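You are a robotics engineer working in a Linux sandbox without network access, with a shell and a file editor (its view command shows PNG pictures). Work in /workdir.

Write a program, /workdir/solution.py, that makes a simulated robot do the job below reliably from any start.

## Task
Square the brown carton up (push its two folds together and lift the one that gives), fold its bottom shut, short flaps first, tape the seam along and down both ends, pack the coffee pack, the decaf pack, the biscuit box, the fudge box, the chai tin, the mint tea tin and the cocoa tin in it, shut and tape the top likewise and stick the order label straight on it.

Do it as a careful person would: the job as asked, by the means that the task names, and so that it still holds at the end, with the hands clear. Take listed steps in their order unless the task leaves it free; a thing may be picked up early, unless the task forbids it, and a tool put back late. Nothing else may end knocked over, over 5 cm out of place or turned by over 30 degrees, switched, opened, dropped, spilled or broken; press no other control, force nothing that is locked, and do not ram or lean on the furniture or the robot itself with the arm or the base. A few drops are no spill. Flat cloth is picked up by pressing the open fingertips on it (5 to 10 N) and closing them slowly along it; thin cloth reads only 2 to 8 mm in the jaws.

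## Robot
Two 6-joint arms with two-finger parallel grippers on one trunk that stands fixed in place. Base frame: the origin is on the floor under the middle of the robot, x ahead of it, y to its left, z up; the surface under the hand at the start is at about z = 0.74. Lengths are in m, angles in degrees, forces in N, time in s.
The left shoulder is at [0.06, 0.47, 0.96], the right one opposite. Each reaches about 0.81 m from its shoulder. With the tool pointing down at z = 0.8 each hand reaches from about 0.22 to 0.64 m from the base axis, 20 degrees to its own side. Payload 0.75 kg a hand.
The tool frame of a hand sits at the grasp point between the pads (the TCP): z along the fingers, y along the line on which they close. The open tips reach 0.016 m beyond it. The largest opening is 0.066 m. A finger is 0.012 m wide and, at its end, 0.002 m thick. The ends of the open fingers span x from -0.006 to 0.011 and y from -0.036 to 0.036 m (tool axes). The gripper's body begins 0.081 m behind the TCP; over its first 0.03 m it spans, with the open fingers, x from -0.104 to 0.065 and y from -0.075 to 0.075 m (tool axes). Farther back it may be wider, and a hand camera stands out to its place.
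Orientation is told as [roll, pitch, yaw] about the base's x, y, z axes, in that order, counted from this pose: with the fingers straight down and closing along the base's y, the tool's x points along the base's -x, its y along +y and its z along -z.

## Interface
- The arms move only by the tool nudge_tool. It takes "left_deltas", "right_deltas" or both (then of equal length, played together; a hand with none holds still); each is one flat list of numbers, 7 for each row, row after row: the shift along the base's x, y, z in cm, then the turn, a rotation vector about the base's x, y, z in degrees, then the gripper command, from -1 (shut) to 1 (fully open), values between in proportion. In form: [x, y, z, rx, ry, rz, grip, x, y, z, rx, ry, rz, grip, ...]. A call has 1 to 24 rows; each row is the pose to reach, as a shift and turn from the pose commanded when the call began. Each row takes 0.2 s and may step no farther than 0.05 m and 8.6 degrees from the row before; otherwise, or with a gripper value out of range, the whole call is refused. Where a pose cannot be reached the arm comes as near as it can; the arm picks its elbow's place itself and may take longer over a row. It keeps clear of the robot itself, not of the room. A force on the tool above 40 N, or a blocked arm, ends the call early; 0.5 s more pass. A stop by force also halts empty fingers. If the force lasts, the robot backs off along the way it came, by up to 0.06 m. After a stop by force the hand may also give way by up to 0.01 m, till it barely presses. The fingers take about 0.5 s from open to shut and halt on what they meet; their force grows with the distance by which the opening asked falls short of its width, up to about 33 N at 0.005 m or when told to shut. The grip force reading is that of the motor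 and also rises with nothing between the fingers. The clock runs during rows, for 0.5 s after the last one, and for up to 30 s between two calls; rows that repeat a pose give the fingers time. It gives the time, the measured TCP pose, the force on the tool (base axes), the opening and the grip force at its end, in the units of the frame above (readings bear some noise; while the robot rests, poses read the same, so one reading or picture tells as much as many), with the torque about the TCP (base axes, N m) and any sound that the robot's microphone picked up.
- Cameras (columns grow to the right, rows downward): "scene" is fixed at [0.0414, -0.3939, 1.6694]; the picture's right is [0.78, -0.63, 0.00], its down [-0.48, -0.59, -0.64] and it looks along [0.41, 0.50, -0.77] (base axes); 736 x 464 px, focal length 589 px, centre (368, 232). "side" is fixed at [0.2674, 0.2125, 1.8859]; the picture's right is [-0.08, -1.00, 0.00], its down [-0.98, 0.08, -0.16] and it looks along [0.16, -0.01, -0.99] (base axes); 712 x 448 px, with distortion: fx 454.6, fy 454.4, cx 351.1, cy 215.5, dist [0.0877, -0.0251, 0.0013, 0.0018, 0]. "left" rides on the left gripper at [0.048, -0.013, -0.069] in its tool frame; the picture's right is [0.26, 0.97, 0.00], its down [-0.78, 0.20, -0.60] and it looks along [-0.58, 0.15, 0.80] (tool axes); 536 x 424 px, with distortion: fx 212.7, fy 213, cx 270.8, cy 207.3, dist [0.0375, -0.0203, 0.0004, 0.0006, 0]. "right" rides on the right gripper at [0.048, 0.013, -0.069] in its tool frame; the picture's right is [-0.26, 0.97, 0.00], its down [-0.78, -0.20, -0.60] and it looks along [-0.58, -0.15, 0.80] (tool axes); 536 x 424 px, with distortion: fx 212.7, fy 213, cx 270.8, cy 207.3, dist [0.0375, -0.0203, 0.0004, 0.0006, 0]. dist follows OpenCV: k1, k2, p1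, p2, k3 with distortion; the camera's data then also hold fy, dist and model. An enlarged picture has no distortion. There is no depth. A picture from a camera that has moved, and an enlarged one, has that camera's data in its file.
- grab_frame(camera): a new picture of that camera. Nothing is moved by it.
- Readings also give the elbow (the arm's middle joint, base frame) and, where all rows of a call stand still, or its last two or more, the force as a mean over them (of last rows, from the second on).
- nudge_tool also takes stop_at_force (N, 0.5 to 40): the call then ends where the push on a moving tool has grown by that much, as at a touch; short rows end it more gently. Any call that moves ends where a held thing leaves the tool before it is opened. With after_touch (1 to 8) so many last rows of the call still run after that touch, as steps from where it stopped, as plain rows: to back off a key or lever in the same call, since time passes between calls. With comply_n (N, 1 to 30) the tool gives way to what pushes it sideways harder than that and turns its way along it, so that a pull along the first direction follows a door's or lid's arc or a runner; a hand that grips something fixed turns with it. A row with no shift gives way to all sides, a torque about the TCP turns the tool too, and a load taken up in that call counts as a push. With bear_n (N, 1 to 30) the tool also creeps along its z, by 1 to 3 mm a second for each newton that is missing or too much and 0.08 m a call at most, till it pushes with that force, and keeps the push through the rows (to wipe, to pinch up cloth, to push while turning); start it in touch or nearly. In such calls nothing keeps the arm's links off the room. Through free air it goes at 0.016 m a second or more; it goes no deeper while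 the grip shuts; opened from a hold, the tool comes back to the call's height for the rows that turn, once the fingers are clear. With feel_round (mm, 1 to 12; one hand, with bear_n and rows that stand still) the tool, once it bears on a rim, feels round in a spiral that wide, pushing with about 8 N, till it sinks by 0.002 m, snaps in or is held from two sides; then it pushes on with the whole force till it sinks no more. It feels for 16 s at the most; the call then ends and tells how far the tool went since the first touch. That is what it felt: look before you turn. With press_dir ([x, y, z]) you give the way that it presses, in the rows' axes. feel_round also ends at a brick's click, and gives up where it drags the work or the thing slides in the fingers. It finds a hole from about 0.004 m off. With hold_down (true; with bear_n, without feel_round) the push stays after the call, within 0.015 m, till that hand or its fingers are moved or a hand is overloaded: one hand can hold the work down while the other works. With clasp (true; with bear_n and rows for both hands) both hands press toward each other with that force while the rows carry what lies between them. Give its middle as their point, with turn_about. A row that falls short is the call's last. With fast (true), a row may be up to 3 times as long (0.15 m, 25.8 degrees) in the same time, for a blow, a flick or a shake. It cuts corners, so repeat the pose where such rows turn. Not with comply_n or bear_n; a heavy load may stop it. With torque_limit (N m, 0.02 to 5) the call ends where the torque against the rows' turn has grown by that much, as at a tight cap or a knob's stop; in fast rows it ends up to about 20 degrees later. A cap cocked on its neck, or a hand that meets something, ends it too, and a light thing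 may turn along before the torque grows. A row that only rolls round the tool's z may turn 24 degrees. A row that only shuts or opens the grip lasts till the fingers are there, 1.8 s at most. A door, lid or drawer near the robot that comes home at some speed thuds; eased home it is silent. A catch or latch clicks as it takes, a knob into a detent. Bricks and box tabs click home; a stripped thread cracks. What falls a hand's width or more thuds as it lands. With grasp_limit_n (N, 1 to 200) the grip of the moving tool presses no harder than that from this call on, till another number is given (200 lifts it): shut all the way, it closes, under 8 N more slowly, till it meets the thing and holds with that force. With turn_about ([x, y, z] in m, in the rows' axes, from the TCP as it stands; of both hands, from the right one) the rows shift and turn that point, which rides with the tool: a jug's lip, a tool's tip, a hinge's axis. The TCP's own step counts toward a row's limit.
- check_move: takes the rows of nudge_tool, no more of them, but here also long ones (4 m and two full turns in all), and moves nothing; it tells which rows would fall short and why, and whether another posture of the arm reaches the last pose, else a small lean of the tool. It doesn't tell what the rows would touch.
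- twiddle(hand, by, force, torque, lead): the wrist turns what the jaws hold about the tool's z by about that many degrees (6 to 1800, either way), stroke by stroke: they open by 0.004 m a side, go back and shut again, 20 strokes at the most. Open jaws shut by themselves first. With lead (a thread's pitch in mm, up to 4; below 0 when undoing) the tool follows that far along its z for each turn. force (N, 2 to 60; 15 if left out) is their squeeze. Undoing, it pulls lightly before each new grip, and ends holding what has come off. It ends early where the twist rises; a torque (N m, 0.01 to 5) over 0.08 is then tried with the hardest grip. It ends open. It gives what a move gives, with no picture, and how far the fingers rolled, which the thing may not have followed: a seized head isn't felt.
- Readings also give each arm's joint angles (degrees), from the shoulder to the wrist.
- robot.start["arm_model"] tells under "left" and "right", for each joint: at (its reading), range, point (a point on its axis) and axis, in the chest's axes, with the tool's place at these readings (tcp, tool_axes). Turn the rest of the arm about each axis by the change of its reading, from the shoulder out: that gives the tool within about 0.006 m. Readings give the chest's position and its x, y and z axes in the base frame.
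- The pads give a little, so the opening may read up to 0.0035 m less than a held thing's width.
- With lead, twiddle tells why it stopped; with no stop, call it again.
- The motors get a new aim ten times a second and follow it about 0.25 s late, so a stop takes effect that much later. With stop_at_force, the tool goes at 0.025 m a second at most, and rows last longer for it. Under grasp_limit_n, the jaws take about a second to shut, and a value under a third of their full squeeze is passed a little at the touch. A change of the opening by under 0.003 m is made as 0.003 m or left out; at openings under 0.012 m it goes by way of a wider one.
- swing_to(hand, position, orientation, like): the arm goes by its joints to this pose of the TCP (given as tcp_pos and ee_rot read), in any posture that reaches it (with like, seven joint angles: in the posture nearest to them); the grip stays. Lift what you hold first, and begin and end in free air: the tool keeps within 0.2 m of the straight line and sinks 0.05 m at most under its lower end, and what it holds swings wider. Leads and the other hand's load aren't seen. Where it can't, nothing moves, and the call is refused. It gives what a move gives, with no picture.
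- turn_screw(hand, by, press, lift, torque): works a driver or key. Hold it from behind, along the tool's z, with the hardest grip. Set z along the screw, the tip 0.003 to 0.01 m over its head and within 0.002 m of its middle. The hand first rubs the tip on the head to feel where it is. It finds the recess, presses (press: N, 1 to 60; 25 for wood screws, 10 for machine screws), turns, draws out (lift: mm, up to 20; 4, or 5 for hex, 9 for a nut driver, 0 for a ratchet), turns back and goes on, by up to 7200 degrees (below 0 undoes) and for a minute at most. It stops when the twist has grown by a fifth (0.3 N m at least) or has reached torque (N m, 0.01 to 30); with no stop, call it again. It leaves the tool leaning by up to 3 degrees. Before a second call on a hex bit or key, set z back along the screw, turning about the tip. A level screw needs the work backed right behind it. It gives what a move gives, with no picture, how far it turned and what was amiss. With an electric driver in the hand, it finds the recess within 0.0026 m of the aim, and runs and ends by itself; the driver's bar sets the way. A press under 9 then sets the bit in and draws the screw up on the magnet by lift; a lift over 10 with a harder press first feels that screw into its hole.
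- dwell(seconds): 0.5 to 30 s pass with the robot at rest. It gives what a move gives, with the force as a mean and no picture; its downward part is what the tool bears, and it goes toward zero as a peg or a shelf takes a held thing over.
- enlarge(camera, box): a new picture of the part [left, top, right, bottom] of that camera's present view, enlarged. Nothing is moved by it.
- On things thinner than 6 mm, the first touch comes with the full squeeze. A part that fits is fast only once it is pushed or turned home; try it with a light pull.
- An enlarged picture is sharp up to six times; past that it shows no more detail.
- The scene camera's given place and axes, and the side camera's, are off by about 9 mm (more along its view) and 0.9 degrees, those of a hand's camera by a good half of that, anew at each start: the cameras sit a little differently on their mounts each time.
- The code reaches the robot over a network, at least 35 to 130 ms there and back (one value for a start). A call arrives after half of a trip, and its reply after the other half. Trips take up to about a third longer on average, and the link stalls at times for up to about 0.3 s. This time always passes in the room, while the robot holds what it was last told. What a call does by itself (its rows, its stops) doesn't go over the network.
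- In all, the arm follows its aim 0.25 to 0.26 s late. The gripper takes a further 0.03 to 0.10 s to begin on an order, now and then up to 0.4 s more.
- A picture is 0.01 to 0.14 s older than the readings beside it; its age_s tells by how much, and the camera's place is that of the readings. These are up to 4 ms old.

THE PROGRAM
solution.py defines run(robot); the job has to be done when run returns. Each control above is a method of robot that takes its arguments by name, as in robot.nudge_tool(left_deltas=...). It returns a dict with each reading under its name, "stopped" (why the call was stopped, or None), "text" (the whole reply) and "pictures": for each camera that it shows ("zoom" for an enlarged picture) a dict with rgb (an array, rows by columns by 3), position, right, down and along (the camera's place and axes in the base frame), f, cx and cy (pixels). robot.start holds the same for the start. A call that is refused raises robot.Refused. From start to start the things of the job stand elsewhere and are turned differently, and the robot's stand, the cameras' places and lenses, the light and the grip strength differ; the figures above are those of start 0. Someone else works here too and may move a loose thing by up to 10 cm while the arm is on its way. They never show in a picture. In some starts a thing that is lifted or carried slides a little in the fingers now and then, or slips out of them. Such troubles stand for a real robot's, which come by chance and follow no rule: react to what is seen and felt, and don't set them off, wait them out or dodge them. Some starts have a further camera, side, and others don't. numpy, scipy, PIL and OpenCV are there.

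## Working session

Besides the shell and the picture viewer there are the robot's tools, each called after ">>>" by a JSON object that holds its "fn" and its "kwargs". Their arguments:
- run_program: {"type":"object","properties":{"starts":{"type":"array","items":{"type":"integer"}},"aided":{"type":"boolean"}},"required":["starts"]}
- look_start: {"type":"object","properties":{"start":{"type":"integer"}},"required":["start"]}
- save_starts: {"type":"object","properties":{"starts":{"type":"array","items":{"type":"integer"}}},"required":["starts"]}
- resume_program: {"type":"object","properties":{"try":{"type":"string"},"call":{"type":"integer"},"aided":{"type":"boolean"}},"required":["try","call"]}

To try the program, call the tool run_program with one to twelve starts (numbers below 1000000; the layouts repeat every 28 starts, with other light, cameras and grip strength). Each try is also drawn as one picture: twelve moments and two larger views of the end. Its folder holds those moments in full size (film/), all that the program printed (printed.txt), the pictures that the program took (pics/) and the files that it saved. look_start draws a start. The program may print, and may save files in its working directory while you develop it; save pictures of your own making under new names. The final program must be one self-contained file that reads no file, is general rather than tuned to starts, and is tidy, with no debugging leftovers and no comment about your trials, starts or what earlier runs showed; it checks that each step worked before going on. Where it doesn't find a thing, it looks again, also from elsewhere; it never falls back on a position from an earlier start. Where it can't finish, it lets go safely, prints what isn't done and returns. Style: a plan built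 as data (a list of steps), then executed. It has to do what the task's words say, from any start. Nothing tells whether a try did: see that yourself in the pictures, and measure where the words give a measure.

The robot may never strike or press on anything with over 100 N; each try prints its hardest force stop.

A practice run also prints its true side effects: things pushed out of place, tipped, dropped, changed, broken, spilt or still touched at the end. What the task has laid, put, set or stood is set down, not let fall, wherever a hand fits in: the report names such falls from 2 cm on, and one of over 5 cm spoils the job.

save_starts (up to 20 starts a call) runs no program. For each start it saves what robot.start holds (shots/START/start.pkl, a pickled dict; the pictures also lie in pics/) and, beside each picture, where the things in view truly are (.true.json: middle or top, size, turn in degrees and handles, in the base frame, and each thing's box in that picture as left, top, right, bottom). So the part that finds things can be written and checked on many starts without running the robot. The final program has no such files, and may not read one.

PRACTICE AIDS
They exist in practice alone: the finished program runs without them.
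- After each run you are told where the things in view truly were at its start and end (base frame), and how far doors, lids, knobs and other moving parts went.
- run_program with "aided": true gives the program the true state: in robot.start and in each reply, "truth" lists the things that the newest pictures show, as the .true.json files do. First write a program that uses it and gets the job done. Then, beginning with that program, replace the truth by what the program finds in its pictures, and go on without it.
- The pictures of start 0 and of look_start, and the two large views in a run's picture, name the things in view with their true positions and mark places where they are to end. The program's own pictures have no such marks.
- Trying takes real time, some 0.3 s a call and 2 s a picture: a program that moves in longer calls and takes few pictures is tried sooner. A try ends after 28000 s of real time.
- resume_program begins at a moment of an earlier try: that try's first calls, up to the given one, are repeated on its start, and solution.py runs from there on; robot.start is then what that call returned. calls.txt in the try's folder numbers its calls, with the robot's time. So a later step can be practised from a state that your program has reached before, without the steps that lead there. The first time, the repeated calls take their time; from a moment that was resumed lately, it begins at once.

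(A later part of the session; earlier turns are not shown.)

```bash
cd /workdir; cat src/plan.py; cat src/tape.py
```

```text
# ---------------------------------------------------------------- the plan


class Job(Labeller):
    def let_go(self):
        """Draws the hands back from whatever they are at, and sets down what they still hold."""
        rig = self.rig
        for arm in self.arms:
            if arm.holds and arm.holds is not self.label and rig.grip(arm, 0, hold=9) < 0.01:
                arm.holds.on_table, arm.holds.has_fallen = True, arm.holds is not self.gun
                arm.carry()
            if not arm.holds:
                rig.grip(arm, max(0.04, arm.opening), grasp_limit_n=200)
            room, pose = rig.clearance(arm, arm.opening), arm.aim
            ways = [[pose.back(0.05).shifted(0.03 * Z)], [pose.shifted(0.06 * Z)], [pose.back(0.04)], [pose.shifted(0.1 * Z), pose.shifted(0.2 * Z)],
                    [pose.shifted(0.025 * X + 0.01 * Z), pose.shifted(0.03 * X + 0.08 * Z)]]
            way = max((way for way in ways if ease(arm, way)), default=[pose],
                      key=lambda way: min(room(way[-1]), 0.02) + min(room(pose.toward(way[0], 0.5)), 0.01))
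            rig.move(arm, *way, speed=0.1)
        for arm in self.arms:
            if arm.holds in self.goods.values():
                self.put_aside(arm)
        if not self.gun.on_table:
            self.put_gun()

    def recover(self):
        self.let_go()
        if self.carton.pose:
            self.watch()


SHUT_AND_TAPE = [(Job.fold_long,), (Job.take_gun,), (Job.tape,), (Job.put_gun,)]
# stages: what is to be done, the steps that do it, and the check that tells whether it is
PLAN = [
    ("find the things", [(Job.survey,)], (Job.are_found,)),
    ("make room for the carton", [(Job.make_room,)], (Job.has_room,)),
    ("square the carton up", [(Job.free_fold,), (Job.square,)], (Job.is_square,)),
    ("stand it up", [(Job.stand_up,)], (Job.is_standing,)),
    ("fold the bottom's short flaps", [(Job.shift, 90, 0.02), (Job.fold_short, 150, (45, 0))], (Job.are_folded, SHORT, 70)),
    ("shut and tape the bottom", [(Job.shift, -18, 0.02), *SHUT_AND_TAPE], (Job.is_taped,)),
    ("turn the carton over", [(Job.turn_over,)], (Job.is_open_side_up,)),
    *[("pack the " + name, [(Job.watch,), (Job.shift, PACKING_YAW, 0.003), (Job.pack, name)], (Job.is_packed, name)) for name in SLOTS],
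    ("fold the top's short flaps", [(Job.watch,), (Job.shift, -68, 0.003), (Job.fold_short, 122, (32, 8))], (Job.are_folded, SHORT, 55)),
    ("fold a long flap over them", [(Job.trap_short,)], (Job.are_folded, LONG[:1], 25)),
    ("shut and tape the top", [(Job.shift, -18, 0.003), *SHUT_AND_TAPE], (Job.is_taped,)),
    ("take the label", [(Job.take_label,)], (Job.has_label,)),
    ("stick it on", [(Job.lay_label,), (Job.smooth_label,)], (Job.is_labelled,)),
]
TRIES = 5


def do_stage(job, name, steps, check):
    """Does a stage's steps till its check is passed; after a mishap, the check tells whether they are still needed."""
    call = lambda step, *arguments: step(job, *arguments)
    for job.attempt in range(TRIES):
        try:
            if job.attempt:
                job.recover()
                if call(*check):
                    return True
            for step in steps:
                call(*step)
            if call(*check):
                return True
            print("%s: it didn't work" % name)
        except Exception as trouble:
            print("%s: %s" % (name, trouble))
    return False


def run(robot):
    job = Job(robot)
    for done, stage in enumerate(PLAN):
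        if not do_stage(job, *stage):
            print("Not done: " + "; ".join(name for name, _, _ in PLAN[done:]))
            try:
                job.let_go()
            except Exception as trouble:
                print("letting go: %s" % trouble)
            return
    print("Done.")
# ---------------------------------------------------------------- the job: taping

GUN_HANDLE = vec(-0.052, -0.017, 0.029)
GUN_GRIP = Pose(GUN_HANDLE, tool_axes(lean(48, 0), -Y))
ROLLER = 0.012  # its radius
TAIL = 0.043  # how far the tape goes down each end


class HeldGun(Thing):
    """The gun in a hand; its state is how far it has slid and turned in the fingers."""

    def __init__(self, gun, arm):
        super().__init__(gun.name, gun.parts, gun.blocks)
        self.gun, self.arm = gun, arm
        self.arrange(np.zeros(6))

    def arrange(self, state):
        self.state = np.array(state, float)
        self.arm.carry(self.gun, GUN_GRIP.inv() @ Pose(GUN_HANDLE + state[:3], from_turn(state[3:])) @ Pose(-GUN_HANDLE))
        self.pose = self.arm.pose @ self.arm.in_hand

    def hand_for(self, top, x, z, pitch):
        """The tool pose that has the gun upright over the seam, nose down by a pitch, with its roller at x, z."""
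        return top @ Pose((x, 0, z), rot(Y, pitch) @ rot(X, 90)) @ Pose(-self.gun.contact) @ self.arm.in_hand.inv()


class Taper(Folder):
    """Works the tape gun."""

    def over_gun(self, pose):
        """The hand's poses, by height, over its pose at the lying gun; a little askew or ahead if the arm is cramped."""
        options = []
        for twist, ahead in product(range(-12, 13, 2), (0, 0.005, 0.01, 0.015)):
            over = lambda height, low=pose.turned(Z, twist).shifted(ahead * X): low.shifted(height * Z)
            options.append((less(ease(self.right, [over(0.09), over(0)], enough=4), abs(twist) / 5 + ahead / 0.008), over))
        return best_of(options, "reach the gun")

    def take_gun(self):
        rig, right, gun = self.rig, self.right, self.gun
        over = lambda height: self.over_gun(gun.pose @ GUN_GRIP)(height)
        self.approach(gun, lambda: ({right: [over(0.09), over(0.05)]}, None))
        rig.move(right, over(0.03), grip=jaws(0.052), speed=0.1)
        rig.move(right, over(0.0), speed=0.08)
        if not 0.017 < rig.grip(right, 0, hold=4, grasp_limit_n=200) < 0.027:
            raise Failed("the gun's handle isn't between the fingers")
        self.held, gun.on_table = HeldGun(gun, right), False
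        rig.push(right, right.aim.shifted(0.08 * Z), speed=0.1)
        self.check_gun()

    def check_gun(self):
        """Sees how far the gun has slid and swung in the fingers."""
        views, held, fits = [self.rig.look(self.right)], self.held, []
        known = held.state
        for slide in (0, 0.008, -0.008, 0.016):
            for swing in (0, 7, -7, -14):
                held.arrange(known + vec(slide, 0, 0, 0, swing, 0))
                fits.append((refine(views, held, (0.01, 0.001, 0.005, 1.5, 8, 2)), held.state))
        fit, state = max(fits, key=lambda fit: fit[0])
        held.arrange(state if fit > 0.5 else known)
        if fit <= 0.5:
            raise Failed("the gun isn't in the hand as it should be")

    def put_gun(self):
        """Lays the gun back where it was found."""
        rig, right, gun = self.rig, self.right, self.gun
        over = lambda height: self.over_gun(gun.pose @ Pose(-self.held.state[0] * X) @ GUN_GRIP)(height)
        for _ in range(3):
            if gun.on_table and np.all(np.abs(wrap(gun.state - self.gun_home)) < (0.03, 0.025, 18)):
                return
            if gun.on_table:
                self.take_gun()
            gun.arrange(self.gun_home)
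            rig.travel({right: [over(0.06)]}, speed=0.15, spin=30)
            self.check_gun()
            rig.move(right, over(0.018), speed=0.1)
            rig.settle(right, within=0.003)
            self.set_down(right, over(0.002), 0.052)
            rig.move(right, right.aim.shifted(0.07 * Z), grip=1)
            if not self.confirm(gun, [rig.look(right)]):
                self.find(gun)
        raise Failed("the gun isn't back in its place")

    def roll(self, way, normal=Z, force=0.0, trim=0.0):
        """Rolls the gun through points (x, z, pitch) on a face of the carton, steering it onto the middle and, on a wall, to its height.

        The load is trimmed by up to so many newtons to keep up the force.
        """
        rig, left, right, top = self.rig, self.left, self.right, self.carton.top
        for point in way:
            push = -(force + self.extra) * top.R @ normal
            rig.follow({right: [self.held.hand_for(top, *point).shifted(top.R @ self.veer)], left: [self.holding]}, speed=0.06, spin=25,
                       touching=self.arms, loads={right: push, left: -16 * Z - 0.3 * push * vec(1, 1, 0)})
            self.extra = np.clip(self.extra + 0.5 * (force - right.felt() @ top.R @ normal), -0.4 * trim, trim)
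            miss = (top.inv() @ right.pose @ right.contact - point[1] * Z) * vec(0, 1, abs(normal[0]))
            self.veer = np.clip(self.veer - 0.6 * miss, -0.012, 0.012)

    def ease_off(self, point):
        self.extra, self.veer = 0.0, np.zeros(3)
        self.roll([point])

    def hop(self, *way):
        """Takes the gun through the air to its next face."""
        self.extra, self.veer = 0.0, np.zeros(3)
        self.rig.move(self.right, *[self.held.hand_for(self.carton.top, *point) for point in way], speed=0.08, spin=25)
        self.check_gun()
        self.rig.move(self.right, self.held.hand_for(self.carton.top, *way[-1]))
        self.rig.settle(self.right, within=0.003)

    def tape(self):
        """Runs the tape up the far end, along the seam and down the near end, and cuts it there."""
        rig, left, right, top = self.rig, self.left, self.right, self.carton.top
        wall, along = LENGTH / 2 + BOARD + ROLLER, lambda *xs: [(x, ROLLER + BOARD / 2, np.interp(x, [-0.115, 0.115], [35, 60])) for x in xs]
        rig.travel({right: [self.held.hand_for(top, wall + 0.03, 0.0, 72)]}, speed=0.15, spin=30)
        self.hop((wall + 0.02, 0.008 - TAIL, 78))
        rig.sounds.clear()
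        for force in (1, 2, 4, 6.5, 9, 9, 10.5, 12):
            self.roll([(wall, 0.004 - TAIL, 78)], X, force)
            if "rip" in rig.sounds:
                break
            self.check_gun()
        else:
            self.ease_off((wall + 0.02, 0.004 - TAIL, 78))
            raise Failed("the tape doesn't take on the far end")
        self.roll([(wall, 0.006 - TAIL, 78), (wall, -0.024, 78), (wall, -0.008, 76)], X, max(force, 9))
        self.ease_off((wall + 0.002, -0.004, 74))
        self.hop((wall + 0.002, 0.022, 68), (0.112, 0.022, 60))
        self.roll(along(0.11, 0.11, 0.085, 0.06, 0.04), Z, 9, 6)
        self.holding = top @ fingertip(vec(-0.02, 0.062, 0), tool_axes(lean(45, -90), -X))
        rig.move(left, left.aim.shifted(0.02 * Z), self.holding.shifted(0.03 * Z + 0.02 * top.R[:, 1]), self.holding.shifted(0.012 * Z), speed=0.1)
        self.roll(along(0.04, 0.01, -0.02, -0.05, -0.08, -0.104), Z, 9, 6)
        self.ease_off((-0.116, 0.018, 34))
        self.hop((-wall - 0.012, 0.018, 33), (-wall - 0.012, -0.014, 30))
        self.roll([(-wall, z, 30) for z in (-0.014, -0.016, -0.028, 0.005 - TAIL)], -X, 7, 2)
        is_cut = lambda: rig.sounds[-1] == "snap"
        for pitch, force in ((36, 4), (42, 4), (48, 4), (53, 5), (58, 6.5), (63, 8), (66, 9.5), (66, 11)):
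            if not is_cut():
                self.roll([(-wall, 0.012 - TAIL, pitch)], -X, force)
        self.ease_off((-wall - 0.03, -TAIL, 50))
        rig.move(right, self.held.hand_for(top, -wall - 0.03, 0.04, 50), speed=0.1)
        if not is_cut():
            raise Failed("the tape isn't cut")
        rig.move(left, left.aim.shifted(0.02 * Z), left.aim.back(0.08).shifted(0.03 * Z))
        self.stand_back(left)

    def is_taped(self):
        """Whether the upper flaps lie shut, with tape along the seam and down both ends."""
        views, top = self.watch(), self.carton.top
        if not self.are_folded(LONG, 77) or taped_share(views, top, SEAM) < 0.85:
            return False
        for end in (1, -1):
            line = [(end * (LENGTH / 2 + BOARD), 0, z) for z in np.linspace(-0.012, -0.03, 7)]
            pose = self.rig.vantage(self.right, top @ line[3], [top @ vec(end * x, -y, z) for x, y, z in
                                                                ((0.25, 0.06, 0.12), (0.22, 0.1, 0.1), (0.2, 0.1, 0.16), (0.19, 0.15, 0.2))])
            if pose:
                self.rig.travel({self.right: [pose, pose]})
                views = [self.rig.look(self.right)]
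            if taped_share(views, top, line) < 0.6:
                return False
        return True
```

```bash
cd /workdir; cat src/job.py; cat src/rig.py
```

```text
# ---------------------------------------------------------------- the job: looking

# pairs of places from which the two hands look round: x, y, z and turns about x, y, z from pointing down
SURVEY = [((0.36, 0.39, 0.91, -40, -5, 90), (0.51, -0.01, 0.95, 35, -30, 75)),
          ((0.46, 0.13, 1.11, -50, -30, 90), (0.47, -0.44, 0.92, 35, 5, 90)),
          ((0.40, 0.12, 0.94, 15, -30, 60), (0.30, -0.41, 0.94, 25, -20, 90)),
          ((0.43, 0.22, 0.90, -50, 20, 0), (0.49, -0.41, 0.91, 45, -10, 0)),
          ((0.44, 0.16, 0.90, 0, -10, -90), (0.45, -0.25, 1.00, 45, -25, -90)),
          ((0.30, 0.24, 0.92, -20, -30, -90), (0.33, -0.36, 1.03, 0, -15, 0)),
          ((0.36, 0.32, 0.90, -40, -20, -15), (0.45, -0.03, 0.92, 40, 5, 30)),
          ((0.36, 0.35, 1.03, 0, -10, 0), (0.35, -0.02, 0.99, 5, -25, 30))]
# the table, the beam that carries the arms, and what stands at the table's back
ROOM = [(Pose((0.5, 0, TABLE - 0.1)), (1.2, 2.4, 0.2)), (Pose((0, 0, 0.7)), (0.3, 1.2, 0.28)), (Pose((0.86, 0.1, 0.87)), (0.2, 0.7, 0.26))]
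UNSEEN = (Pose((0.5, 0, TABLE)), (0.6, 1.6, 0.16))  # what may stand on the table before it has been looked over
# places from which a hand looks at the carton (ahead of it, to the hand's side of it, height), each with others in its stead
OVER = ((-0.03, 0.14, 1.26), (-0.04, 0.16, 1.22), (-0.05, 0.18, 1.2), (-0.1, 0.24, 1.2))
BESIDE = ((-0.04, 0.3, 1.14), (-0.04, 0.3, 1.08), (-0.06, 0.24, 1.16), (-0.1, 0.36, 1.1), (0, 0.36, 1.05))
AHEAD = ((0.12, 0.24, 1.14), (0.12, 0.24, 1.08), (0.1, 0.26, 1.04), (0.06, 0.3, 1.08), (0, 0.36, 1.05))
BEHIND = ((-0.18, 0.17, 1.18), (-0.16, 0.18, 1.14), (-0.14, 0.2, 1.1), (-0.14, 0.3, 1.1))
SPOT = vec(0.39, -0.05)  # where both hands reach all round the carton


class Eyes:
    """Keeps track of where the things are."""

    def __init__(self, robot):
        self.rig = Rig(robot, self.obstacles)
        self.arms = self.left, self.right = self.rig.arms
        self.carton, self.gun, self.label = Carton(), tape_gun(), order_label()
        self.goods = {item.name: item for item in goods()}
        self.things = [self.gun, self.label, *self.goods.values()]
        self.gun_home = self.held = self.holding = None
        self.attempt, self.extra, self.veer = 0, 0.0, np.zeros(3)

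    def obstacles(self, *but):
        if self.carton.pose is None:
            return ROOM + [UNSEEN]
        return ROOM + [block for thing in [self.carton] + self.things if thing not in but for block in thing.bulk()]

    def lookalikes(self):
        """The outlines of the things on the table that may show in the colour of card."""
        return [thing.pose @ outline for thing, outline in
                [(self.gun, drum(0.062, 0.055, (0.036, 0.0085, 0))), (self.gun, block((0.09, 0.08, 0.055), (0.115, -0.025, 0)))]
                + [(item, block(item.size + 0.008)) for item in self.goods.values()] if thing.pose and thing.on_table]

    def look_round(self):
        views = []
        for pair in SURVEY:
            poses = [Pose(p[:3], rot(X, p[3]) @ rot(Y, p[4]) @ rot(Z, p[5]) @ DOWN) for p in pair]
            self.rig.travel({arm: [pose, pose] for arm, pose in zip(self.arms, poses)}, grip=1)
            views += [self.rig.look(arm) for arm in self.arms]
        return views

    def survey(self):
        """Looks the table over, finds the things and learns the arms' and cameras' errors from them."""
        views, flat = self.look_round() + (self.look_over() if self.attempt else []), flat_carton()
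        for arm in self.arms:
            study_hand(arm, [view for view in views if view.arm is arm])
        calibrate(self.arms, views, self.gun, flat, list(self.goods.values()))
        for arm in self.arms:
            arm.read(self.rig.reply)
            arm.aim = arm.pose
        for thing in [flat] + self.things:
            if thing.pose is None:
                self.pick_out(thing, views, BENCH)
        if flat.pose is None:
            raise Failed("the carton isn't found")
        flat.arrange(vec(*flat.state[:2], wrap(flat.state[2], 180)))
        self.carton.arrange(np.r_[(flat.pose @ (Y * WIDTH / 2))[:2], flat.state[2], FLAT, np.zeros(8)])
        for thing in self.things:
            if thing.pose is None:
                self.find(thing)
        self.gun_home = self.gun.state

    def are_found(self):
        return self.gun_home is not None

    def pick_out(self, thing, views, area):
        """Searches an area for a thing, on its side too if it has fallen; leaves it where it was thought to be unless it is found."""
        known = thing.state, thing.pose
        others = [other for other in self.things if other is not thing and other.pose and other.on_table]
        avoid = [(other.pose @ other.foot, other.size[1] / 2 + 0.012) for other in others]
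        if self.carton.pose and not self.carton.lying and thing in self.things:
            avoid += [(self.carton.pose @ (x * X), 0.1) for x in (-0.04, 0.04)]

        def best_fit():
            place, fit = search(views, thing, area, avoid)
            thing.arrange(place)
            return refine(views, thing) if fit > 0.45 else 0.0, (thing.state, thing.pose)

        fit, found = best_fit()
        if thing.has_fallen and fit < 0.75:
            thing.tip()
            if best_fit()[0] > max(fit + 0.05, 0.55):
                return True
            thing.tip()
        thing.state, thing.pose = found if fit > 0.45 else known
        return fit > 0.45

    def confirm(self, thing, views):
        """Updates a thing's place from fresh pictures; false if they don't show it thereabouts."""
        known = thing.state
        if thing is self.carton:
            sigma = np.r_[0.02, 0.02, 6, np.zeros(9)]
            stays = match(views, thing, sigma, self.lookalikes()) > 0.8 and np.all(np.abs(thing.state - known) <= sigma * 0.7)
            thing.arrange(known)
            return stays
        if refine(views, thing) > 0.7:
            return True
        thing.arrange(known)
        return self.pick_out(thing, views, around(known, 0.13))

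    def seek(self, thing):
        """Looks for a thing where it was, from several sides, and then all over the table; gives whether it is found."""
        if thing.pose:
            target = thing.pose @ (Z * thing.size[2])
            for arm in sorted(self.arms, key=lambda arm: norm(arm.shoulder - target)):
                for swing in (0, 50, -50):
                    toward = rot(Z, swing) @ unit((arm.shoulder - target) * vec(1, 1, 0))
                    pose = self.rig.vantage(arm, target, [target + out * toward + up * Z for out, up in ((0.08, 0.25), (0.18, 0.25), (0.2, 0.35))])
                    if pose:
                        self.rig.travel({arm: [pose, pose]}, grip=1)
                        if self.pick_out(thing, [self.rig.look(arm)], around(thing.state, 0.15)):
                            return True
        return self.pick_out(thing, self.look_over(), BENCH)

    def find(self, thing):
        if thing is self.carton:
            self.watch()
        elif not self.seek(thing):
            raise Failed("the %s isn't found" % thing.name)

    def look_over(self):
        """Pictures of the whole table from high up."""
        views = []
        for arm in self.arms:
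            for x, y in ((0.6, 0.05), (0.3, 0.05), (0.33, 0.5), (0.6, 0.45)):
                target = vec(x, y * arm.side, TABLE)
                pose = self.rig.vantage(arm, target, [vec(0.6 * x + 0.12, (0.5 * y + 0.17) * arm.side, z) for z in (1.16, 1.1, 1.2)])
                if pose:
                    self.rig.travel({arm: [pose, pose]}, grip=1)
                    views.append(self.rig.look(arm))
        return views

    def stand_back(self, *arms, eyes=BESIDE):
        """Takes hands to where they are out of the way and see the carton; gives those that get there."""
        target = self.carton.pose.p + 0.02 * Z
        poses = {arm: self.rig.vantage(arm, target, [vec(target[0] + x, target[1] + y * arm.side, z) for x, y, z in eyes]) for arm in arms}
        paths = {arm: [pose, pose] for arm, pose in poses.items() if pose}
        if paths:
            self.rig.travel(paths, grip=1)
        return list(paths)

    def watch(self, *arms):
        """Looks at the carton and fits its place and its folds; gives the pictures."""
        carton, arms = self.carton, arms or self.arms
        look = lambda eyes: [self.rig.look(arm) for arm in self.stand_back(*arms, eyes=eyes)]
        known, over = carton.state, look(OVER)
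        sigma = np.r_[0.04, 0.04, 12, 30 if carton.lying else 3, np.zeros(4), np.full(4, 0 if carton.lying else 20)]
        for eyes in (BESIDE, AHEAD, BEHIND):
            views = over + look(eyes)
            for turn in (0, 35, -35, 70, -70) if views else ():
                carton.arrange(known + turn * (np.arange(12) == 2))
                if match(views, carton, sigma, self.lookalikes()) > 0.85 and refine(views, carton, sigma / 4) > 0.55:
                    return views
            carton.arrange(known)
        raise Failed("the carton isn't as it should be")

    def stays(self, thing, paths):
        """Takes open hands along {arm: [pose, ...]} as long as a look from each pose shows a thing where it was."""
        first = thing.pose
        for poses in zip(*paths.values()):
            self.rig.travel({arm: [pose] for arm, pose in zip(paths, poses)}, grip=1)
            self.rig.settle(*paths, within=0.003)
            for _ in range(3):
                last = thing.pose
                if not self.confirm(thing, [self.rig.look(arm) for arm in paths]):
                    self.find(thing)
                    return False
                if last.is_near(thing.pose, 0.004, 3):
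                    break
            if not first.is_near(thing.pose, 0.015, 8):
                return False
        return True

    def approach(self, thing, plan):
        """Brings the hands to where they begin on a thing; `plan` gives their paths and whatever else it has chosen, which is handed on."""
        for _ in range(5):
            paths, choice = plan()
            if self.stays(thing, paths):
                return choice
        raise Failed("the %s doesn't stay put" % thing.name)

    def set_down(self, arm, pose, opening, speed=0.05):
        """Lowers what a hand holds onto what is to bear it, and opens the jaws so far."""
        thing, arm.weight = arm.holds, 0.0
        self.rig.push(arm, pose, speed=speed, hold=1)
        thing.on_table = True
        arm.carry()
        self.rig.grip(arm, opening, hold=2)


def best_of(options, what):
    """The choice with the highest score among (score, choice); a score of None rules it out."""
    options = [option for option in options if option[0] is not None]
    if not options:
        raise Failed("there is no way to " + what)
    return max(options, key=lambda option: option[0])[1]


def ease(arm, poses, room=None, enough=10.0):
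    """How much an arm has to spare at the tightest of some poses, up to enough; None if it can't take them all."""
    spare = enough
    for pose in poses:
        spare = min(spare, arm.slack(pose))
        if spare < 1:
            return None
    if np.abs(np.diff([arm.postures(pose)[0][0] for pose in poses], axis=0)).max(initial=0) > 140:
        return None
    if room:
        spare = min(spare, min(room(pose) for pose in poses) / 0.001 + 1)
    return spare if spare >= 1 else None


def less(score, cost):
    return None if score is None else score - cost
# ---------------------------------------------------------------- moving

ROW_TIME, MOST_ROWS, ROW_LIMIT = 0.2, 24, vec(0.049, 8.5)
JOINT_SWEEP = vec(1, 1, 1, 0.6, 0.6, 0.55)  # how much each joint moves the hand, by comparison
EASY_RANGE = np.array([[-90, 110], [-60, 62], [50, 160], [-165, 165], [15, 118], [-168, 168]], float)


class Failed(Exception):
    """A step can't be done."""


class Overload(Failed):
    """A move was stopped by force; it has the rows that are left, {arm: [(pose, grip, force), ...]}."""

    def __init__(self, why, rows):
        super().__init__(why)
        self.rows = rows


class Rig:
    """Moves the two arms along paths of absolute poses."""

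    def __init__(self, robot, obstacles):
        self.robot, self.obstacles = robot, obstacles
        self.left, self.right = Arm("left", robot.start), Arm("right", robot.start)
        self.arms = [self.left, self.right]
        self.reply, self.sounds = robot.start, []

    def take(self, reply):
        """Takes in the readings and sounds of a reply; fails if the call was cut short."""
        self.reply = reply
        self.sounds += [sound for line in reply["text"].splitlines() if line.startswith("heard:") for sound in line[6:].replace(",", " ").split()]
        for arm in self.arms:
            arm.read(reply)
        short = np.array(re.findall(r"short by ([\d.]+) m and ([\d.]+) degrees", reply["text"]), float).reshape(-1, 2)
        stopped = reply.get("stopped") or ("a pose was out of reach" if np.any(short > (0.012, 4)) else None)
        if stopped:
            for arm in self.arms:
                arm.aim, arm.sent, arm.sense, arm.load = arm.pose, arm.told, np.zeros(6), np.zeros(3)
            raise Failed(stopped)

    def other(self, arm):
        return self.arms[arm is self.left]

    def wait(self, seconds):
        self.take(self.robot.dwell(seconds=seconds))

    def play(self, rows, touching=(), **options):
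        """Plays {arm: [(pose, grip, force), ...]}, all of one length."""
        orders = {}
        for arm, own in rows.items():
            q, orders[arm] = arm.posture(arm.aim if arm in touching else arm.pose, arm.joints), [arm.sent]
            for pose, _, force in own:
                order, q = arm.order(pose, force, q)
                orders[arm].append(order)
        steps = []
        for k in range(len(own)):
            n = math.ceil(max((np.array(o[k].gap(o[k + 1])) / ROW_LIMIT).max() for o in orders.values()) + 1e-9)
            steps += [(k, (i + 1) / n) for i in range(n)]
        size = math.ceil(len(steps) / math.ceil(len(steps) / MOST_ROWS))
        for first in range(0, len(steps), size):
            args = dict(options)
            for arm, own in rows.items():
                numbers = args[arm.name + "_deltas"] = []
                for k, share in steps[first:first + size]:
                    order = orders[arm][k].toward(orders[arm][k + 1], share)
                    numbers += map(float, [*(100 * (order.p - arm.sent.p)), *turn_of(order.R @ arm.sent.R.T), own[k][1]])
                arm.sent, (arm.aim, arm.grip, arm.load) = order, own[k]
            try:
                self.take(self.robot.nudge_tool(**args))
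            except Failed as stop:
                row = re.search(r"row (\d+).*force on the tool", str(stop))
                if not row:
                    raise
                k = steps[first + max(int(row[1]) - 2, 0)][0]
                raise Overload(str(stop), {arm: own[k:] for arm, own in rows.items()})
        for arm in rows:
            if arm not in touching:
                arm.learn_sag()

    def follow(self, paths, speed=0.2, spin=40.0, grips=None, loads=None, hold=0, tries=3, **options):
        """Moves arms in step through {arm: [pose, ...]}, at so many m/s and degrees/s at most.

        `grips` and `loads` give an arm's gripper command and the force with which it is to push, for all of its poses or for each.
        The joints' friction adds to the force that is read, so a push that is stopped by force goes on more gently.
        """
        rows = {arm: [] for arm in paths}
        legs = max(len(p) for p in paths.values())
        filled = lambda first, rest: [first] + list(rest) + [rest[-1]] * (legs - len(rest))
        way = {arm: filled(arm.aim, p) for arm, p in paths.items()}
        load = {arm: filled(arm.load, np.atleast_2d((loads or {}).get(arm, np.zeros(3)))) for arm in paths}
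        for k in range(legs):
            gaps = np.array([[*way[arm][k].gap(way[arm][k + 1]), norm(load[arm][k + 1] - load[arm][k])] for arm in paths])
            n = max(1, math.ceil((gaps / vec(speed, spin, 15.0)).max() / ROW_TIME - 1e-6))
            for arm in paths:
                grip = np.broadcast_to((grips or {}).get(arm, arm.grip), legs)[k]
                rows[arm] += [(way[arm][k].toward(way[arm][k + 1], t), grip, (1 - t) * load[arm][k] + t * load[arm][k + 1])
                              for t in np.arange(1, n + 1) / n]
        for r in rows.values():
            r += [r[-1]] * hold
        pushing = {arm: [(arm.aim, arm.grip, arm.load)] for arm in self.arms if arm.load.any()}
        try:
            self.play(rows, **options)
        except Overload as stop:
            if tries == 1 or not any(own[0][2].any() for own in stop.rows.values()):
                raise
            poses, grips, forces = ({arm: [row[k] for row in own] for arm, own in {**pushing, **stop.rows}.items()} for k in range(3))
            self.follow(poses, min(speed, 0.06), spin, grips, {arm: 0.85 * np.array(own) for arm, own in forces.items()},
                        tries=tries - 1, **{**options, "touching": list(poses)})

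    def move(self, arm, *poses, grip=None, load=None, **options):
        self.follow({arm: poses}, grips={} if grip is None else {arm: grip}, loads={} if load is None else {arm: load}, **options)

    def push(self, arm, *poses, speed=0.05, **options):
        """A move in touch with something."""
        self.move(arm, *poses, speed=speed, touching=[arm], **options)

    def settle(self, *arms, within=0.0015):
        """Trims free arms onto their aims."""
        for _ in range(3):
            off = [arm for arm in arms if norm(arm.aim.p - arm.pose.p) > within]
            if off:
                self.follow({arm: [arm.aim] for arm in off})

    def grip(self, arm, width, hold=3, **options):
        """Opens or shuts the jaws where they are; gives the opening that they reach."""
        self.push(arm, arm.aim, grip=jaws(width), load=arm.load, hold=hold, **options)
        return arm.opening

    def clearance(self, arm, opening, blocks=None):
        """A function that gives the free room round an arm at some joint angles, or at a pose.

        That is for the bare arm among some blocks, or else for the arm and its load among all there is.
        """
        other = self.other(arm)
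        others, radii = (np.zeros((0, 3)), np.zeros(0)) if blocks else other.balls(other.joints + other.offsets, other.opening)
        at, axes, half = (np.array(part) for part in zip(*[(pose.p, pose.R, np.array(size) / 2) for pose, size in blocks or self.obstacles()]))

        def room(q):
            points, own = arm.balls(arm.postures(q)[0][0] if isinstance(q, Pose) else q, opening, not blocks)
            beyond = np.abs((points - at[:, None]) @ axes) - half[:, None]
            apart = np.linalg.norm(np.maximum(beyond, 0), axis=2) + np.minimum(beyond.max(2), 0)
            between = np.linalg.norm(points - others[:, None], axis=2) - radii[:, None] - 0.01
            return (np.vstack([apart, between]) - own).min()
        return room

    def route(self, arm, pose, opening, margin=0.025):
        """Joint angles along a free way to a pose, straight in the joint angles but for a detour or two; nothing if there is none."""
        room = self.clearance(arm, opening)
        first, last = arm.posture(arm.aim, arm.joints) + arm.offsets, arm.postures(pose)[0][0]
        ends = [(q, room(q) - 0.002) for q in (first, last)]
        steps = lambda a, b, size: np.linspace(a, b, 1 + math.ceil(np.abs((b - a) * JOINT_SWEEP).max() / size + 1e-6))[1:]
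        needed = lambda q: min(margin, *[spare + 0.0008 * max(0, np.abs((q - end) * JOINT_SWEEP).max() - 3) for end, spare in ends])
        free = lambda a, b: all(room(q) > needed(q) for size in (12, 2.5) for q in steps(a, b, size))
        is_open = lambda q: (arm.chain(q)[1] - arm.shoulder) @ heading(-arm.side * q[0]) > 0.14 and room(q) > margin
        length = lambda way: np.linalg.norm(np.diff(way, axis=0) * JOINT_SWEEP, axis=1).sum()
        dice = np.random.default_rng(0)
        detour = lambda t, spread: np.clip(first + t * (last - first) + dice.normal(0, spread, 6) * vec(1, 1, 1, 1.3, 1.3, 2), *EASY_RANGE.T)
        ways = [[first, last]] + sorted(([first, detour(dice.random(), dice.uniform(5, 30)), last] for _ in range(300)), key=length)
        ways += sorted(([first, detour(0.1, 20), detour(0.9, 20), last] for _ in range(600)), key=length)
        for way in ways:
            if all(map(is_open, way[1:-1])) and all(free(a, b) for a, b in zip(way, way[1:])):
                return np.vstack([first] + [steps(a, b, 1) for a, b in zip(way, way[1:])])
        return None

    def travel(self, paths, grip=None, speed=0.22, spin=40.0):
        """Takes arms clear of everything to the first poses of {arm: [pose, ...]}, and straight on through the others.

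        The grip is for empty hands.
        """
        opening = lambda arm: max(arm.opening, 0.033 * (1 + (-1 if grip is None else grip)))
        ways = {arm: self.route(arm, path[0], opening(arm)) for arm, path in paths.items()}
        blocked = [arm for arm in ways if ways[arm] is None]
        if len(blocked) == len(ways):
            raise Failed("the %s hand has no free way" % blocked[0].name)
        ways = {arm: paced(arm, way, 0.9 * ROW_TIME * vec(speed, spin)) for arm, way in ways.items() if arm not in blocked}
        if blocked or (len(ways) == 2 and meet(ways)):
            for arm in sorted(paths, key=lambda arm: arm in blocked):
                self.travel({arm: paths[arm]}, grip, speed, spin)
        else:
            self.follow({arm: [arm.chain(q)[2] for q in way[:-1]] + list(paths[arm]) for arm, way in ways.items()},
                        speed, spin, {arm: grip for arm in ways if grip is not None and not arm.holds})

    def vantage(self, arm, target, eyes):
        """The handiest pose that has an arm's camera look at a target from one of some places, the first ones by choice."""
        room, options = self.clearance(arm, 0.066), []
        for rank, eye in enumerate(eyes):
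            for roll in range(0, 360, 20):
                axes = tool_axes(target - eye, heading(roll)) @ rot(Y, 12)
                pose = Pose(eye - axes @ vec(0.048, -0.013 * arm.side, -0.069), axes)
                q, slack = arm.postures(pose)[0][0], arm.slack(pose)
                if slack > 3:
                    options.append((25 * rank + norm((q - arm.joints) * JOINT_SWEEP) / 2 - 2 * min(slack, 15), pose))
        for _, pose in sorted(options, key=lambda option: option[0]):
            if room(pose) > 0.03:
                return pose
        return None

    def look(self, arm):
        view = View(self.robot.grab_frame(camera=arm.name)["pictures"][arm.name], arm)
        if arm.grey is not None:
            view.balance(arm.grey)
            view.clear = arm.clear
        return view


def gap_to(blocks, points):
    """How near some points come to some blocks."""
    return min(np.linalg.norm(np.maximum(np.abs(pose.inv() @ np.array(points)) - np.array(size) / 2, 0), axis=1).min() for pose, size in blocks)


def paced(arm, way, most):
    """Thins out the joint angles of a way, so that each step moves and turns the tool by about so much."""
    poses = [arm.chain(q)[2] for q in way]
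    sizes = np.maximum([(np.array(a.gap(b)) / most).max() for a, b in zip(poses, poses[1:])], np.abs(np.diff(way, axis=0)).max(1) / 12)
    done = np.r_[0, np.cumsum(sizes)]
    return np.column_stack([np.interp(np.linspace(0, done[-1], math.ceil(done[-1] + 1e-6) + 1)[1:], done, joint) for joint in way.T])


def meet(ways):
    """Whether two arms come near each other when they go their ways in step."""
    for k in range(max(map(len, ways.values()))):
        (a, ra), (b, rb) = (arm.balls(way[min(k, len(way) - 1)], 0.066) for arm, way in ways.items())
        if (np.linalg.norm(a[:, None] - b, axis=2) - ra[:, None] - rb).min() < 0.03:
            return True
    return False
```

```bash
cd /workdir; cat src/core.py
```

```text
"""Squares up, shuts, tapes, packs and labels a carton with two arms, by what the hands' cameras show.

From the bottom up: geometry, a model of the soft arms, finding things in pictures, calibration, moving,
the job's steps with their checks, and at the end the PLAN that lists them and `run`, which carries it out.
"""
import math
import re
from functools import partial
from itertools import product
import numpy as np
import cv2
from scipy.spatial.transform import Rotation
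from scipy.spatial import ConvexHull

# ---------------------------------------------------------------- geometry

X, Y, Z = np.eye(3)
DOWN = np.diag([-1.0, 1.0, -1.0])


def vec(*a):
    return np.array(a, float)


def unit(v):
    v = np.asarray(v, float)
    return v / np.linalg.norm(v)


def norm(v):
    return float(np.linalg.norm(v))


def from_turn(v):
    """The rotation of a rotation vector in degrees."""
    return cv2.Rodrigues(np.radians(v))[0]


def rot(axis, deg):
    return from_turn(unit(axis) * deg)


def turn_of(R):
    """The rotation vector of a rotation, in degrees."""
    return np.degrees(Rotation.from_matrix(R).as_rotvec())


def heading(deg):
    return vec(math.cos(math.radians(deg)), math.sin(math.radians(deg)), 0.0)


def wrap(deg, period=360.0):
    return (deg + period / 2) % period - period / 2


class Pose:
    """A rigid transform: a point and three axes (the columns of R)."""

    def __init__(self, p=(0, 0, 0), R=None):
        self.p = np.array(p, float)
        self.R = np.eye(3) if R is None else np.array(R, float)

    def __matmul__(self, other):
        if isinstance(other, Pose):
            return Pose(self.p + self.R @ other.p, self.R @ other.R)
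        return np.asarray(other, float) @ self.R.T + self.p

    def inv(self):
        return Pose(-self.R.T @ self.p, self.R.T)

    def shifted(self, d):
        return Pose(self.p + d, self.R)

    def back(self, distance):
        return self.shifted(-distance * self.R[:, 2])

    def turned(self, axis, deg, about=None):
        about = self.p if about is None else about
        Q = rot(axis, deg)
        return Pose(about + Q @ (self.p - about), Q @ self.R)

    def toward(self, other, t):
        return Pose(self.p + t * (other.p - self.p), from_turn(t * turn_of(other.R @ self.R.T)) @ self.R)

    def gap(self, other):
        return norm(other.p - self.p), norm(turn_of(other.R @ self.R.T))

    def is_near(self, other, distance, angle):
        return bool(np.all(np.array(self.gap(other)) < (distance, angle)))


def tool_axes(along, closing):
    """Tool axes with the fingers along one direction, closing as near as can be along another."""
    z = unit(along)
    y = unit(closing - z * np.dot(closing, z))
    return np.column_stack([np.cross(y, z), y, z])


def lean(tilt, toward):
    """A direction tilted from straight down toward a heading."""
    return heading(toward) * math.sin(math.radians(tilt)) - Z * math.cos(math.radians(tilt))


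def fingertip(point, axes, off=0.0):
    """The tool pose that has a fingertip, so far off the middle along the closing line, at a point."""
    return Pose(point - axes @ vec(0.0025, off, 0.016), axes)


def jaws(width):
    """The gripper command for an opening."""
    return float(np.clip(width / 0.033 - 1, -1, 1))


# ---------------------------------------------------------------- arms

UPPER_ARM, UPPER_BEND, FOREARM, HAND = 0.3059, 11.31, 0.300, 0.200
JOINT_DRAG = vec(0.13, 0.62, 0.40, 0.28, 0.18, 0.22)  # degrees by which friction holds each joint back
JOINT_STIFFNESS = vec(1.25, 5.5, 4.8, 1.0, 2.1, 0.8)  # N m for each degree
MOST_GIVE = 7.0  # degrees; a joint that lags more counts as blocked
# the corners of the hand's rail, its two cameras and its motor, in tool axes
HAND_HULL = np.array([[x, y, z] for x in (-0.02, 0.02) for y in (-0.075, -0.04, 0.04, 0.075) for z in (-0.081, -0.111)]
                     + [[0.065, y, z] for y in (-0.025, 0.025) for z in (-0.06, -0.095)]
                     + [[x, y, z] for x in (-0.104, -0.065) for y in (-0.025, 0.025) for z in (-0.095, -0.145)]
                     + [[x, y, z] for x in (-0.035, 0.035) for y in (-0.035, 0.035) for z in (-0.14, -0.19, -0.235)])
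# balls (x, y, z, radius) that cover one finger, counted from its pad, and the rest of the hand, in tool axes
FINGER_BALLS = np.array([[0.0025, 0.001, 0.011, 0.006], [0.002, 0.006, -0.012, 0.010], [0, 0.011, -0.036, 0.014], [0, 0.015, -0.06, 0.019]])
HAND_BALLS = np.array([[0, y, -0.098, 0.026] for y in (-0.055, -0.02, 0.02, 0.055)]
                      + [[0.045, 0, -0.078, 0.028], [-0.082, 0, -0.12, 0.035], [-0.045, 0, -0.11, 0.02],
                         [0, 0, -0.14, 0.042], [0, 0, -0.19, 0.045], [0, 0, -0.22, 0.048]])
BEAM_FRONT, BEAM_TOP, SHOULDER_RADIUS = 0.174, 0.85, 0.095  # the beam that carries the arms, and their feet on it
JOINT_RANGE = np.array([[-175, 175], [-104, 70], [2, 178], [-175, 175], [-105, 126], [-175, 175]], float)


class Arm:
    """One arm: its kinematics, its last reading and the pose that it is told to hold."""

    def __init__(self, name, start):
        self.name = name
        self.side = 1.0 if name == "left" else -1.0
        self.shoulder = np.array(start["arm_model"][name]["point"][1]) + start["chest position"]
        self.offsets, self.lens = np.zeros(6), Pose()
        self.grey = self.clear = self.tips = None
        self.read(start)
        self.aim, self.sent = self.pose, self.told
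        self.sag, self.sense, self.load = np.zeros(6), np.zeros(6), np.zeros(3)
        self.grip = 1.0 if self.opening > 0.06 else -1.0
        self.carry()

    def carry(self, thing=None, in_hand=None):
        """Notes what the hand holds and its pose in tool axes, and so its shape, its weight and the point that it pushes with."""
        self.holds, self.in_hand = thing, in_hand
        if thing:
            self.carried = np.column_stack([in_hand @ thing.balls[:, :3], thing.balls[:, 3]])
            self.weight, self.centre, self.contact = thing.weight, in_hand @ thing.centre, in_hand @ thing.contact
        else:
            self.carried, self.weight, self.centre, self.contact = np.zeros((0, 4)), 0.0, np.zeros(3), np.zeros(3)

    def read(self, reply):
        get = lambda key: reply[self.name + "_" + key]
        self.told = Pose(get("tcp_pos"), Rotation.from_euler("xyz", get("ee_rot"), degrees=True).as_matrix() @ DOWN)
        self.joints = np.delete(np.array(get("joint angles"), float), 2)
        self.pose = self.correction(self.joints) @ self.told
        self.force = np.array(get("force"), float)
        self.torque = np.array(get("ft_torque"), float)
        self.opening = get("opening")

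    def correction(self, q):
        """What the joints' offsets do to the tool's pose in this posture."""
        return self.chain(q + self.offsets)[2] @ self.chain(q)[2].inv()

    def posture(self, pose, near):
        """The joint readings, nearest to the given ones, at which the tool truly has this pose."""
        q = min(self.postures(pose)[0], key=lambda q: np.abs(wrap(q - near)).sum())
        return q - self.offsets

    def give(self, q, force):
        """By how much the joints give way when the tool pushes with a force and bears what it carries."""
        if not (force.any() or self.weight):
            return np.zeros(6)
        work = lambda tool: (tool @ self.contact) @ force + (tool @ self.centre)[2] * self.weight
        at = work(self.chain(q)[2])
        give = vec(*[work(self.chain(q + step)[2]) - at for step in np.degrees(1e-4) * np.eye(6)]) / 1e-4 / JOINT_STIFFNESS
        return give * MOST_GIVE / max(MOST_GIVE, np.abs(give).max())

    def order(self, pose, force, before):
        """The pose to command, so that the tool truly gets to this one and pushes there with a force, and its posture."""
        q = self.posture(pose, before)
        self.sense = np.clip(self.sense + wrap(q - before) / 0.1, -1, 1)
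        lead = self.chain(q + JOINT_DRAG * self.sense + self.give(q, force))[2] @ self.chain(q + self.offsets)[2].inv()
        order = lead @ pose
        return Pose(order.p + self.sag[:3], from_turn(self.sag[3:]) @ order.R), q

    def learn_sag(self):
        """Takes what a free move fell short by as the arm's sag."""
        miss = np.r_[self.aim.p - self.pose.p, turn_of(self.aim.R @ self.pose.R.T)]
        most = vec(0.012, 0.012, 0.03, 6, 6, 6)
        self.sag = np.clip(self.sag + 0.8 * miss, -most, most)

    def felt(self):
        """The force on the point of contact, from the joints' torques less their friction and the weight carried."""
        q = self.joints + self.offsets
        tool = self.chain(q)[2]
        moved = [self.chain(q + step)[2] for step in np.degrees(1e-4) * np.eye(6)]
        rates = lambda point: np.array([other @ point - tool @ point for other in moved]) / 1e-4
        spins = np.radians([turn_of(other.R @ tool.R.T) for other in moved]) / 1e-4
        friction = JOINT_DRAG * JOINT_STIFFNESS
        torques = rates(np.zeros(3)) @ self.force + spins @ self.torque + rates(self.centre)[:, 2] * self.weight + friction * self.sense
        trust = 1 / (friction * (1 - 0.7 * np.abs(self.sense)))
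        return np.linalg.lstsq(np.vstack([rates(self.contact) * trust[:, None], np.eye(3) / 10]), np.r_[torques * trust, 0, 0, 0], rcond=None)[0]

    def slack(self, pose):
        """How many degrees (or thrice as many millimetres) the arm has to spare at this pose; below 0 it can't take it."""
        (q, _), span = self.postures(pose)
        q, hull = q - self.offsets, pose @ HAND_HULL
        beam = min(np.maximum(hull[:, 0] - BEAM_FRONT, hull[:, 2] - BEAM_TOP).min(),
                   np.maximum(np.hypot(*(hull - self.shoulder)[:, :2].T) - SHOULDER_RADIUS, hull[:, 2] - self.shoulder[2] - 0.04).min())
        return min((q - JOINT_RANGE[:, 0]).min(), (JOINT_RANGE[:, 1] - q).min(), q[4] - 8,
                   (UPPER_ARM + FOREARM - 0.003 - span) / 0.003, beam / 0.003)

    def chain(self, q):
        """The elbow, the wrist and the tool pose at these joint angles."""
        base = rot(Z, -self.side * q[0])
        elbow = self.shoulder + base @ rot(Y, q[1] + UPPER_BEND) @ Z * UPPER_ARM
        fore = base @ rot(Y, q[1] + q[2])
        wrist = elbow + fore @ Z * FOREARM
        R = fore @ rot(Z, -self.side * q[3]) @ rot(Y, q[4]) @ rot(Z, -self.side * q[5])
        return elbow, wrist, Pose(wrist + R @ Z * HAND, R)

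    def balls(self, q, opening, laden=True):
        """Balls that cover the arm at these joint angles, and what it carries."""
        elbow, wrist, tool = self.chain(q)
        finger = FINGER_BALLS + vec(0, opening / 2, 0, 0)
        hand = np.vstack([finger, finger * vec(1, -1, 1, 1), HAND_BALLS] + [self.carried] * laden)
        share = np.linspace(0.2, 1, 5)[:, None]
        links = np.vstack([self.shoulder + share * (elbow - self.shoulder), wrist + share * (elbow - wrist)])
        return np.vstack([tool @ hand[:, :3], links]), np.r_[hand[:, 3], np.full(len(links), 0.045)]

    def postures(self, pose):
        """The two sets of joint angles (elbow up) that give a tool pose, and how far the wrist is stretched out."""
        w = pose.p - pose.R[:, 2] * HAND - self.shoulder
        span = norm(w)
        d = min(max(span, 0.05), UPPER_ARM + FOREARM - 1e-6)
        yaw = math.degrees(math.atan2(w[1], w[0]))
        lean = math.degrees(math.atan2(math.hypot(w[0], w[1]), w[2]))
        inner = math.degrees(math.acos((UPPER_ARM ** 2 + d * d - FOREARM ** 2) / (2 * UPPER_ARM * d)))
        bend = math.degrees(math.acos((d * d - UPPER_ARM ** 2 - FOREARM ** 2) / (2 * UPPER_ARM * FOREARM)))
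        q1, q2 = lean - inner - UPPER_BEND, bend + UPPER_BEND
        M = (rot(Z, yaw) @ rot(Y, q1 + q2)).T @ pose.R
        b = math.degrees(math.acos(min(1.0, max(-1.0, M[2, 2]))))
        a = math.degrees(math.atan2(M[1, 2], M[0, 2]))
        c = math.degrees(math.atan2(M[2, 1], -M[2, 0]))
        s = -self.side
        return [vec(s * yaw, q1, q2, wrap(s * a), b, wrap(s * c)),
                vec(s * yaw, q1, q2, wrap(s * a + 180), -b, wrap(s * c + 180))], span
```

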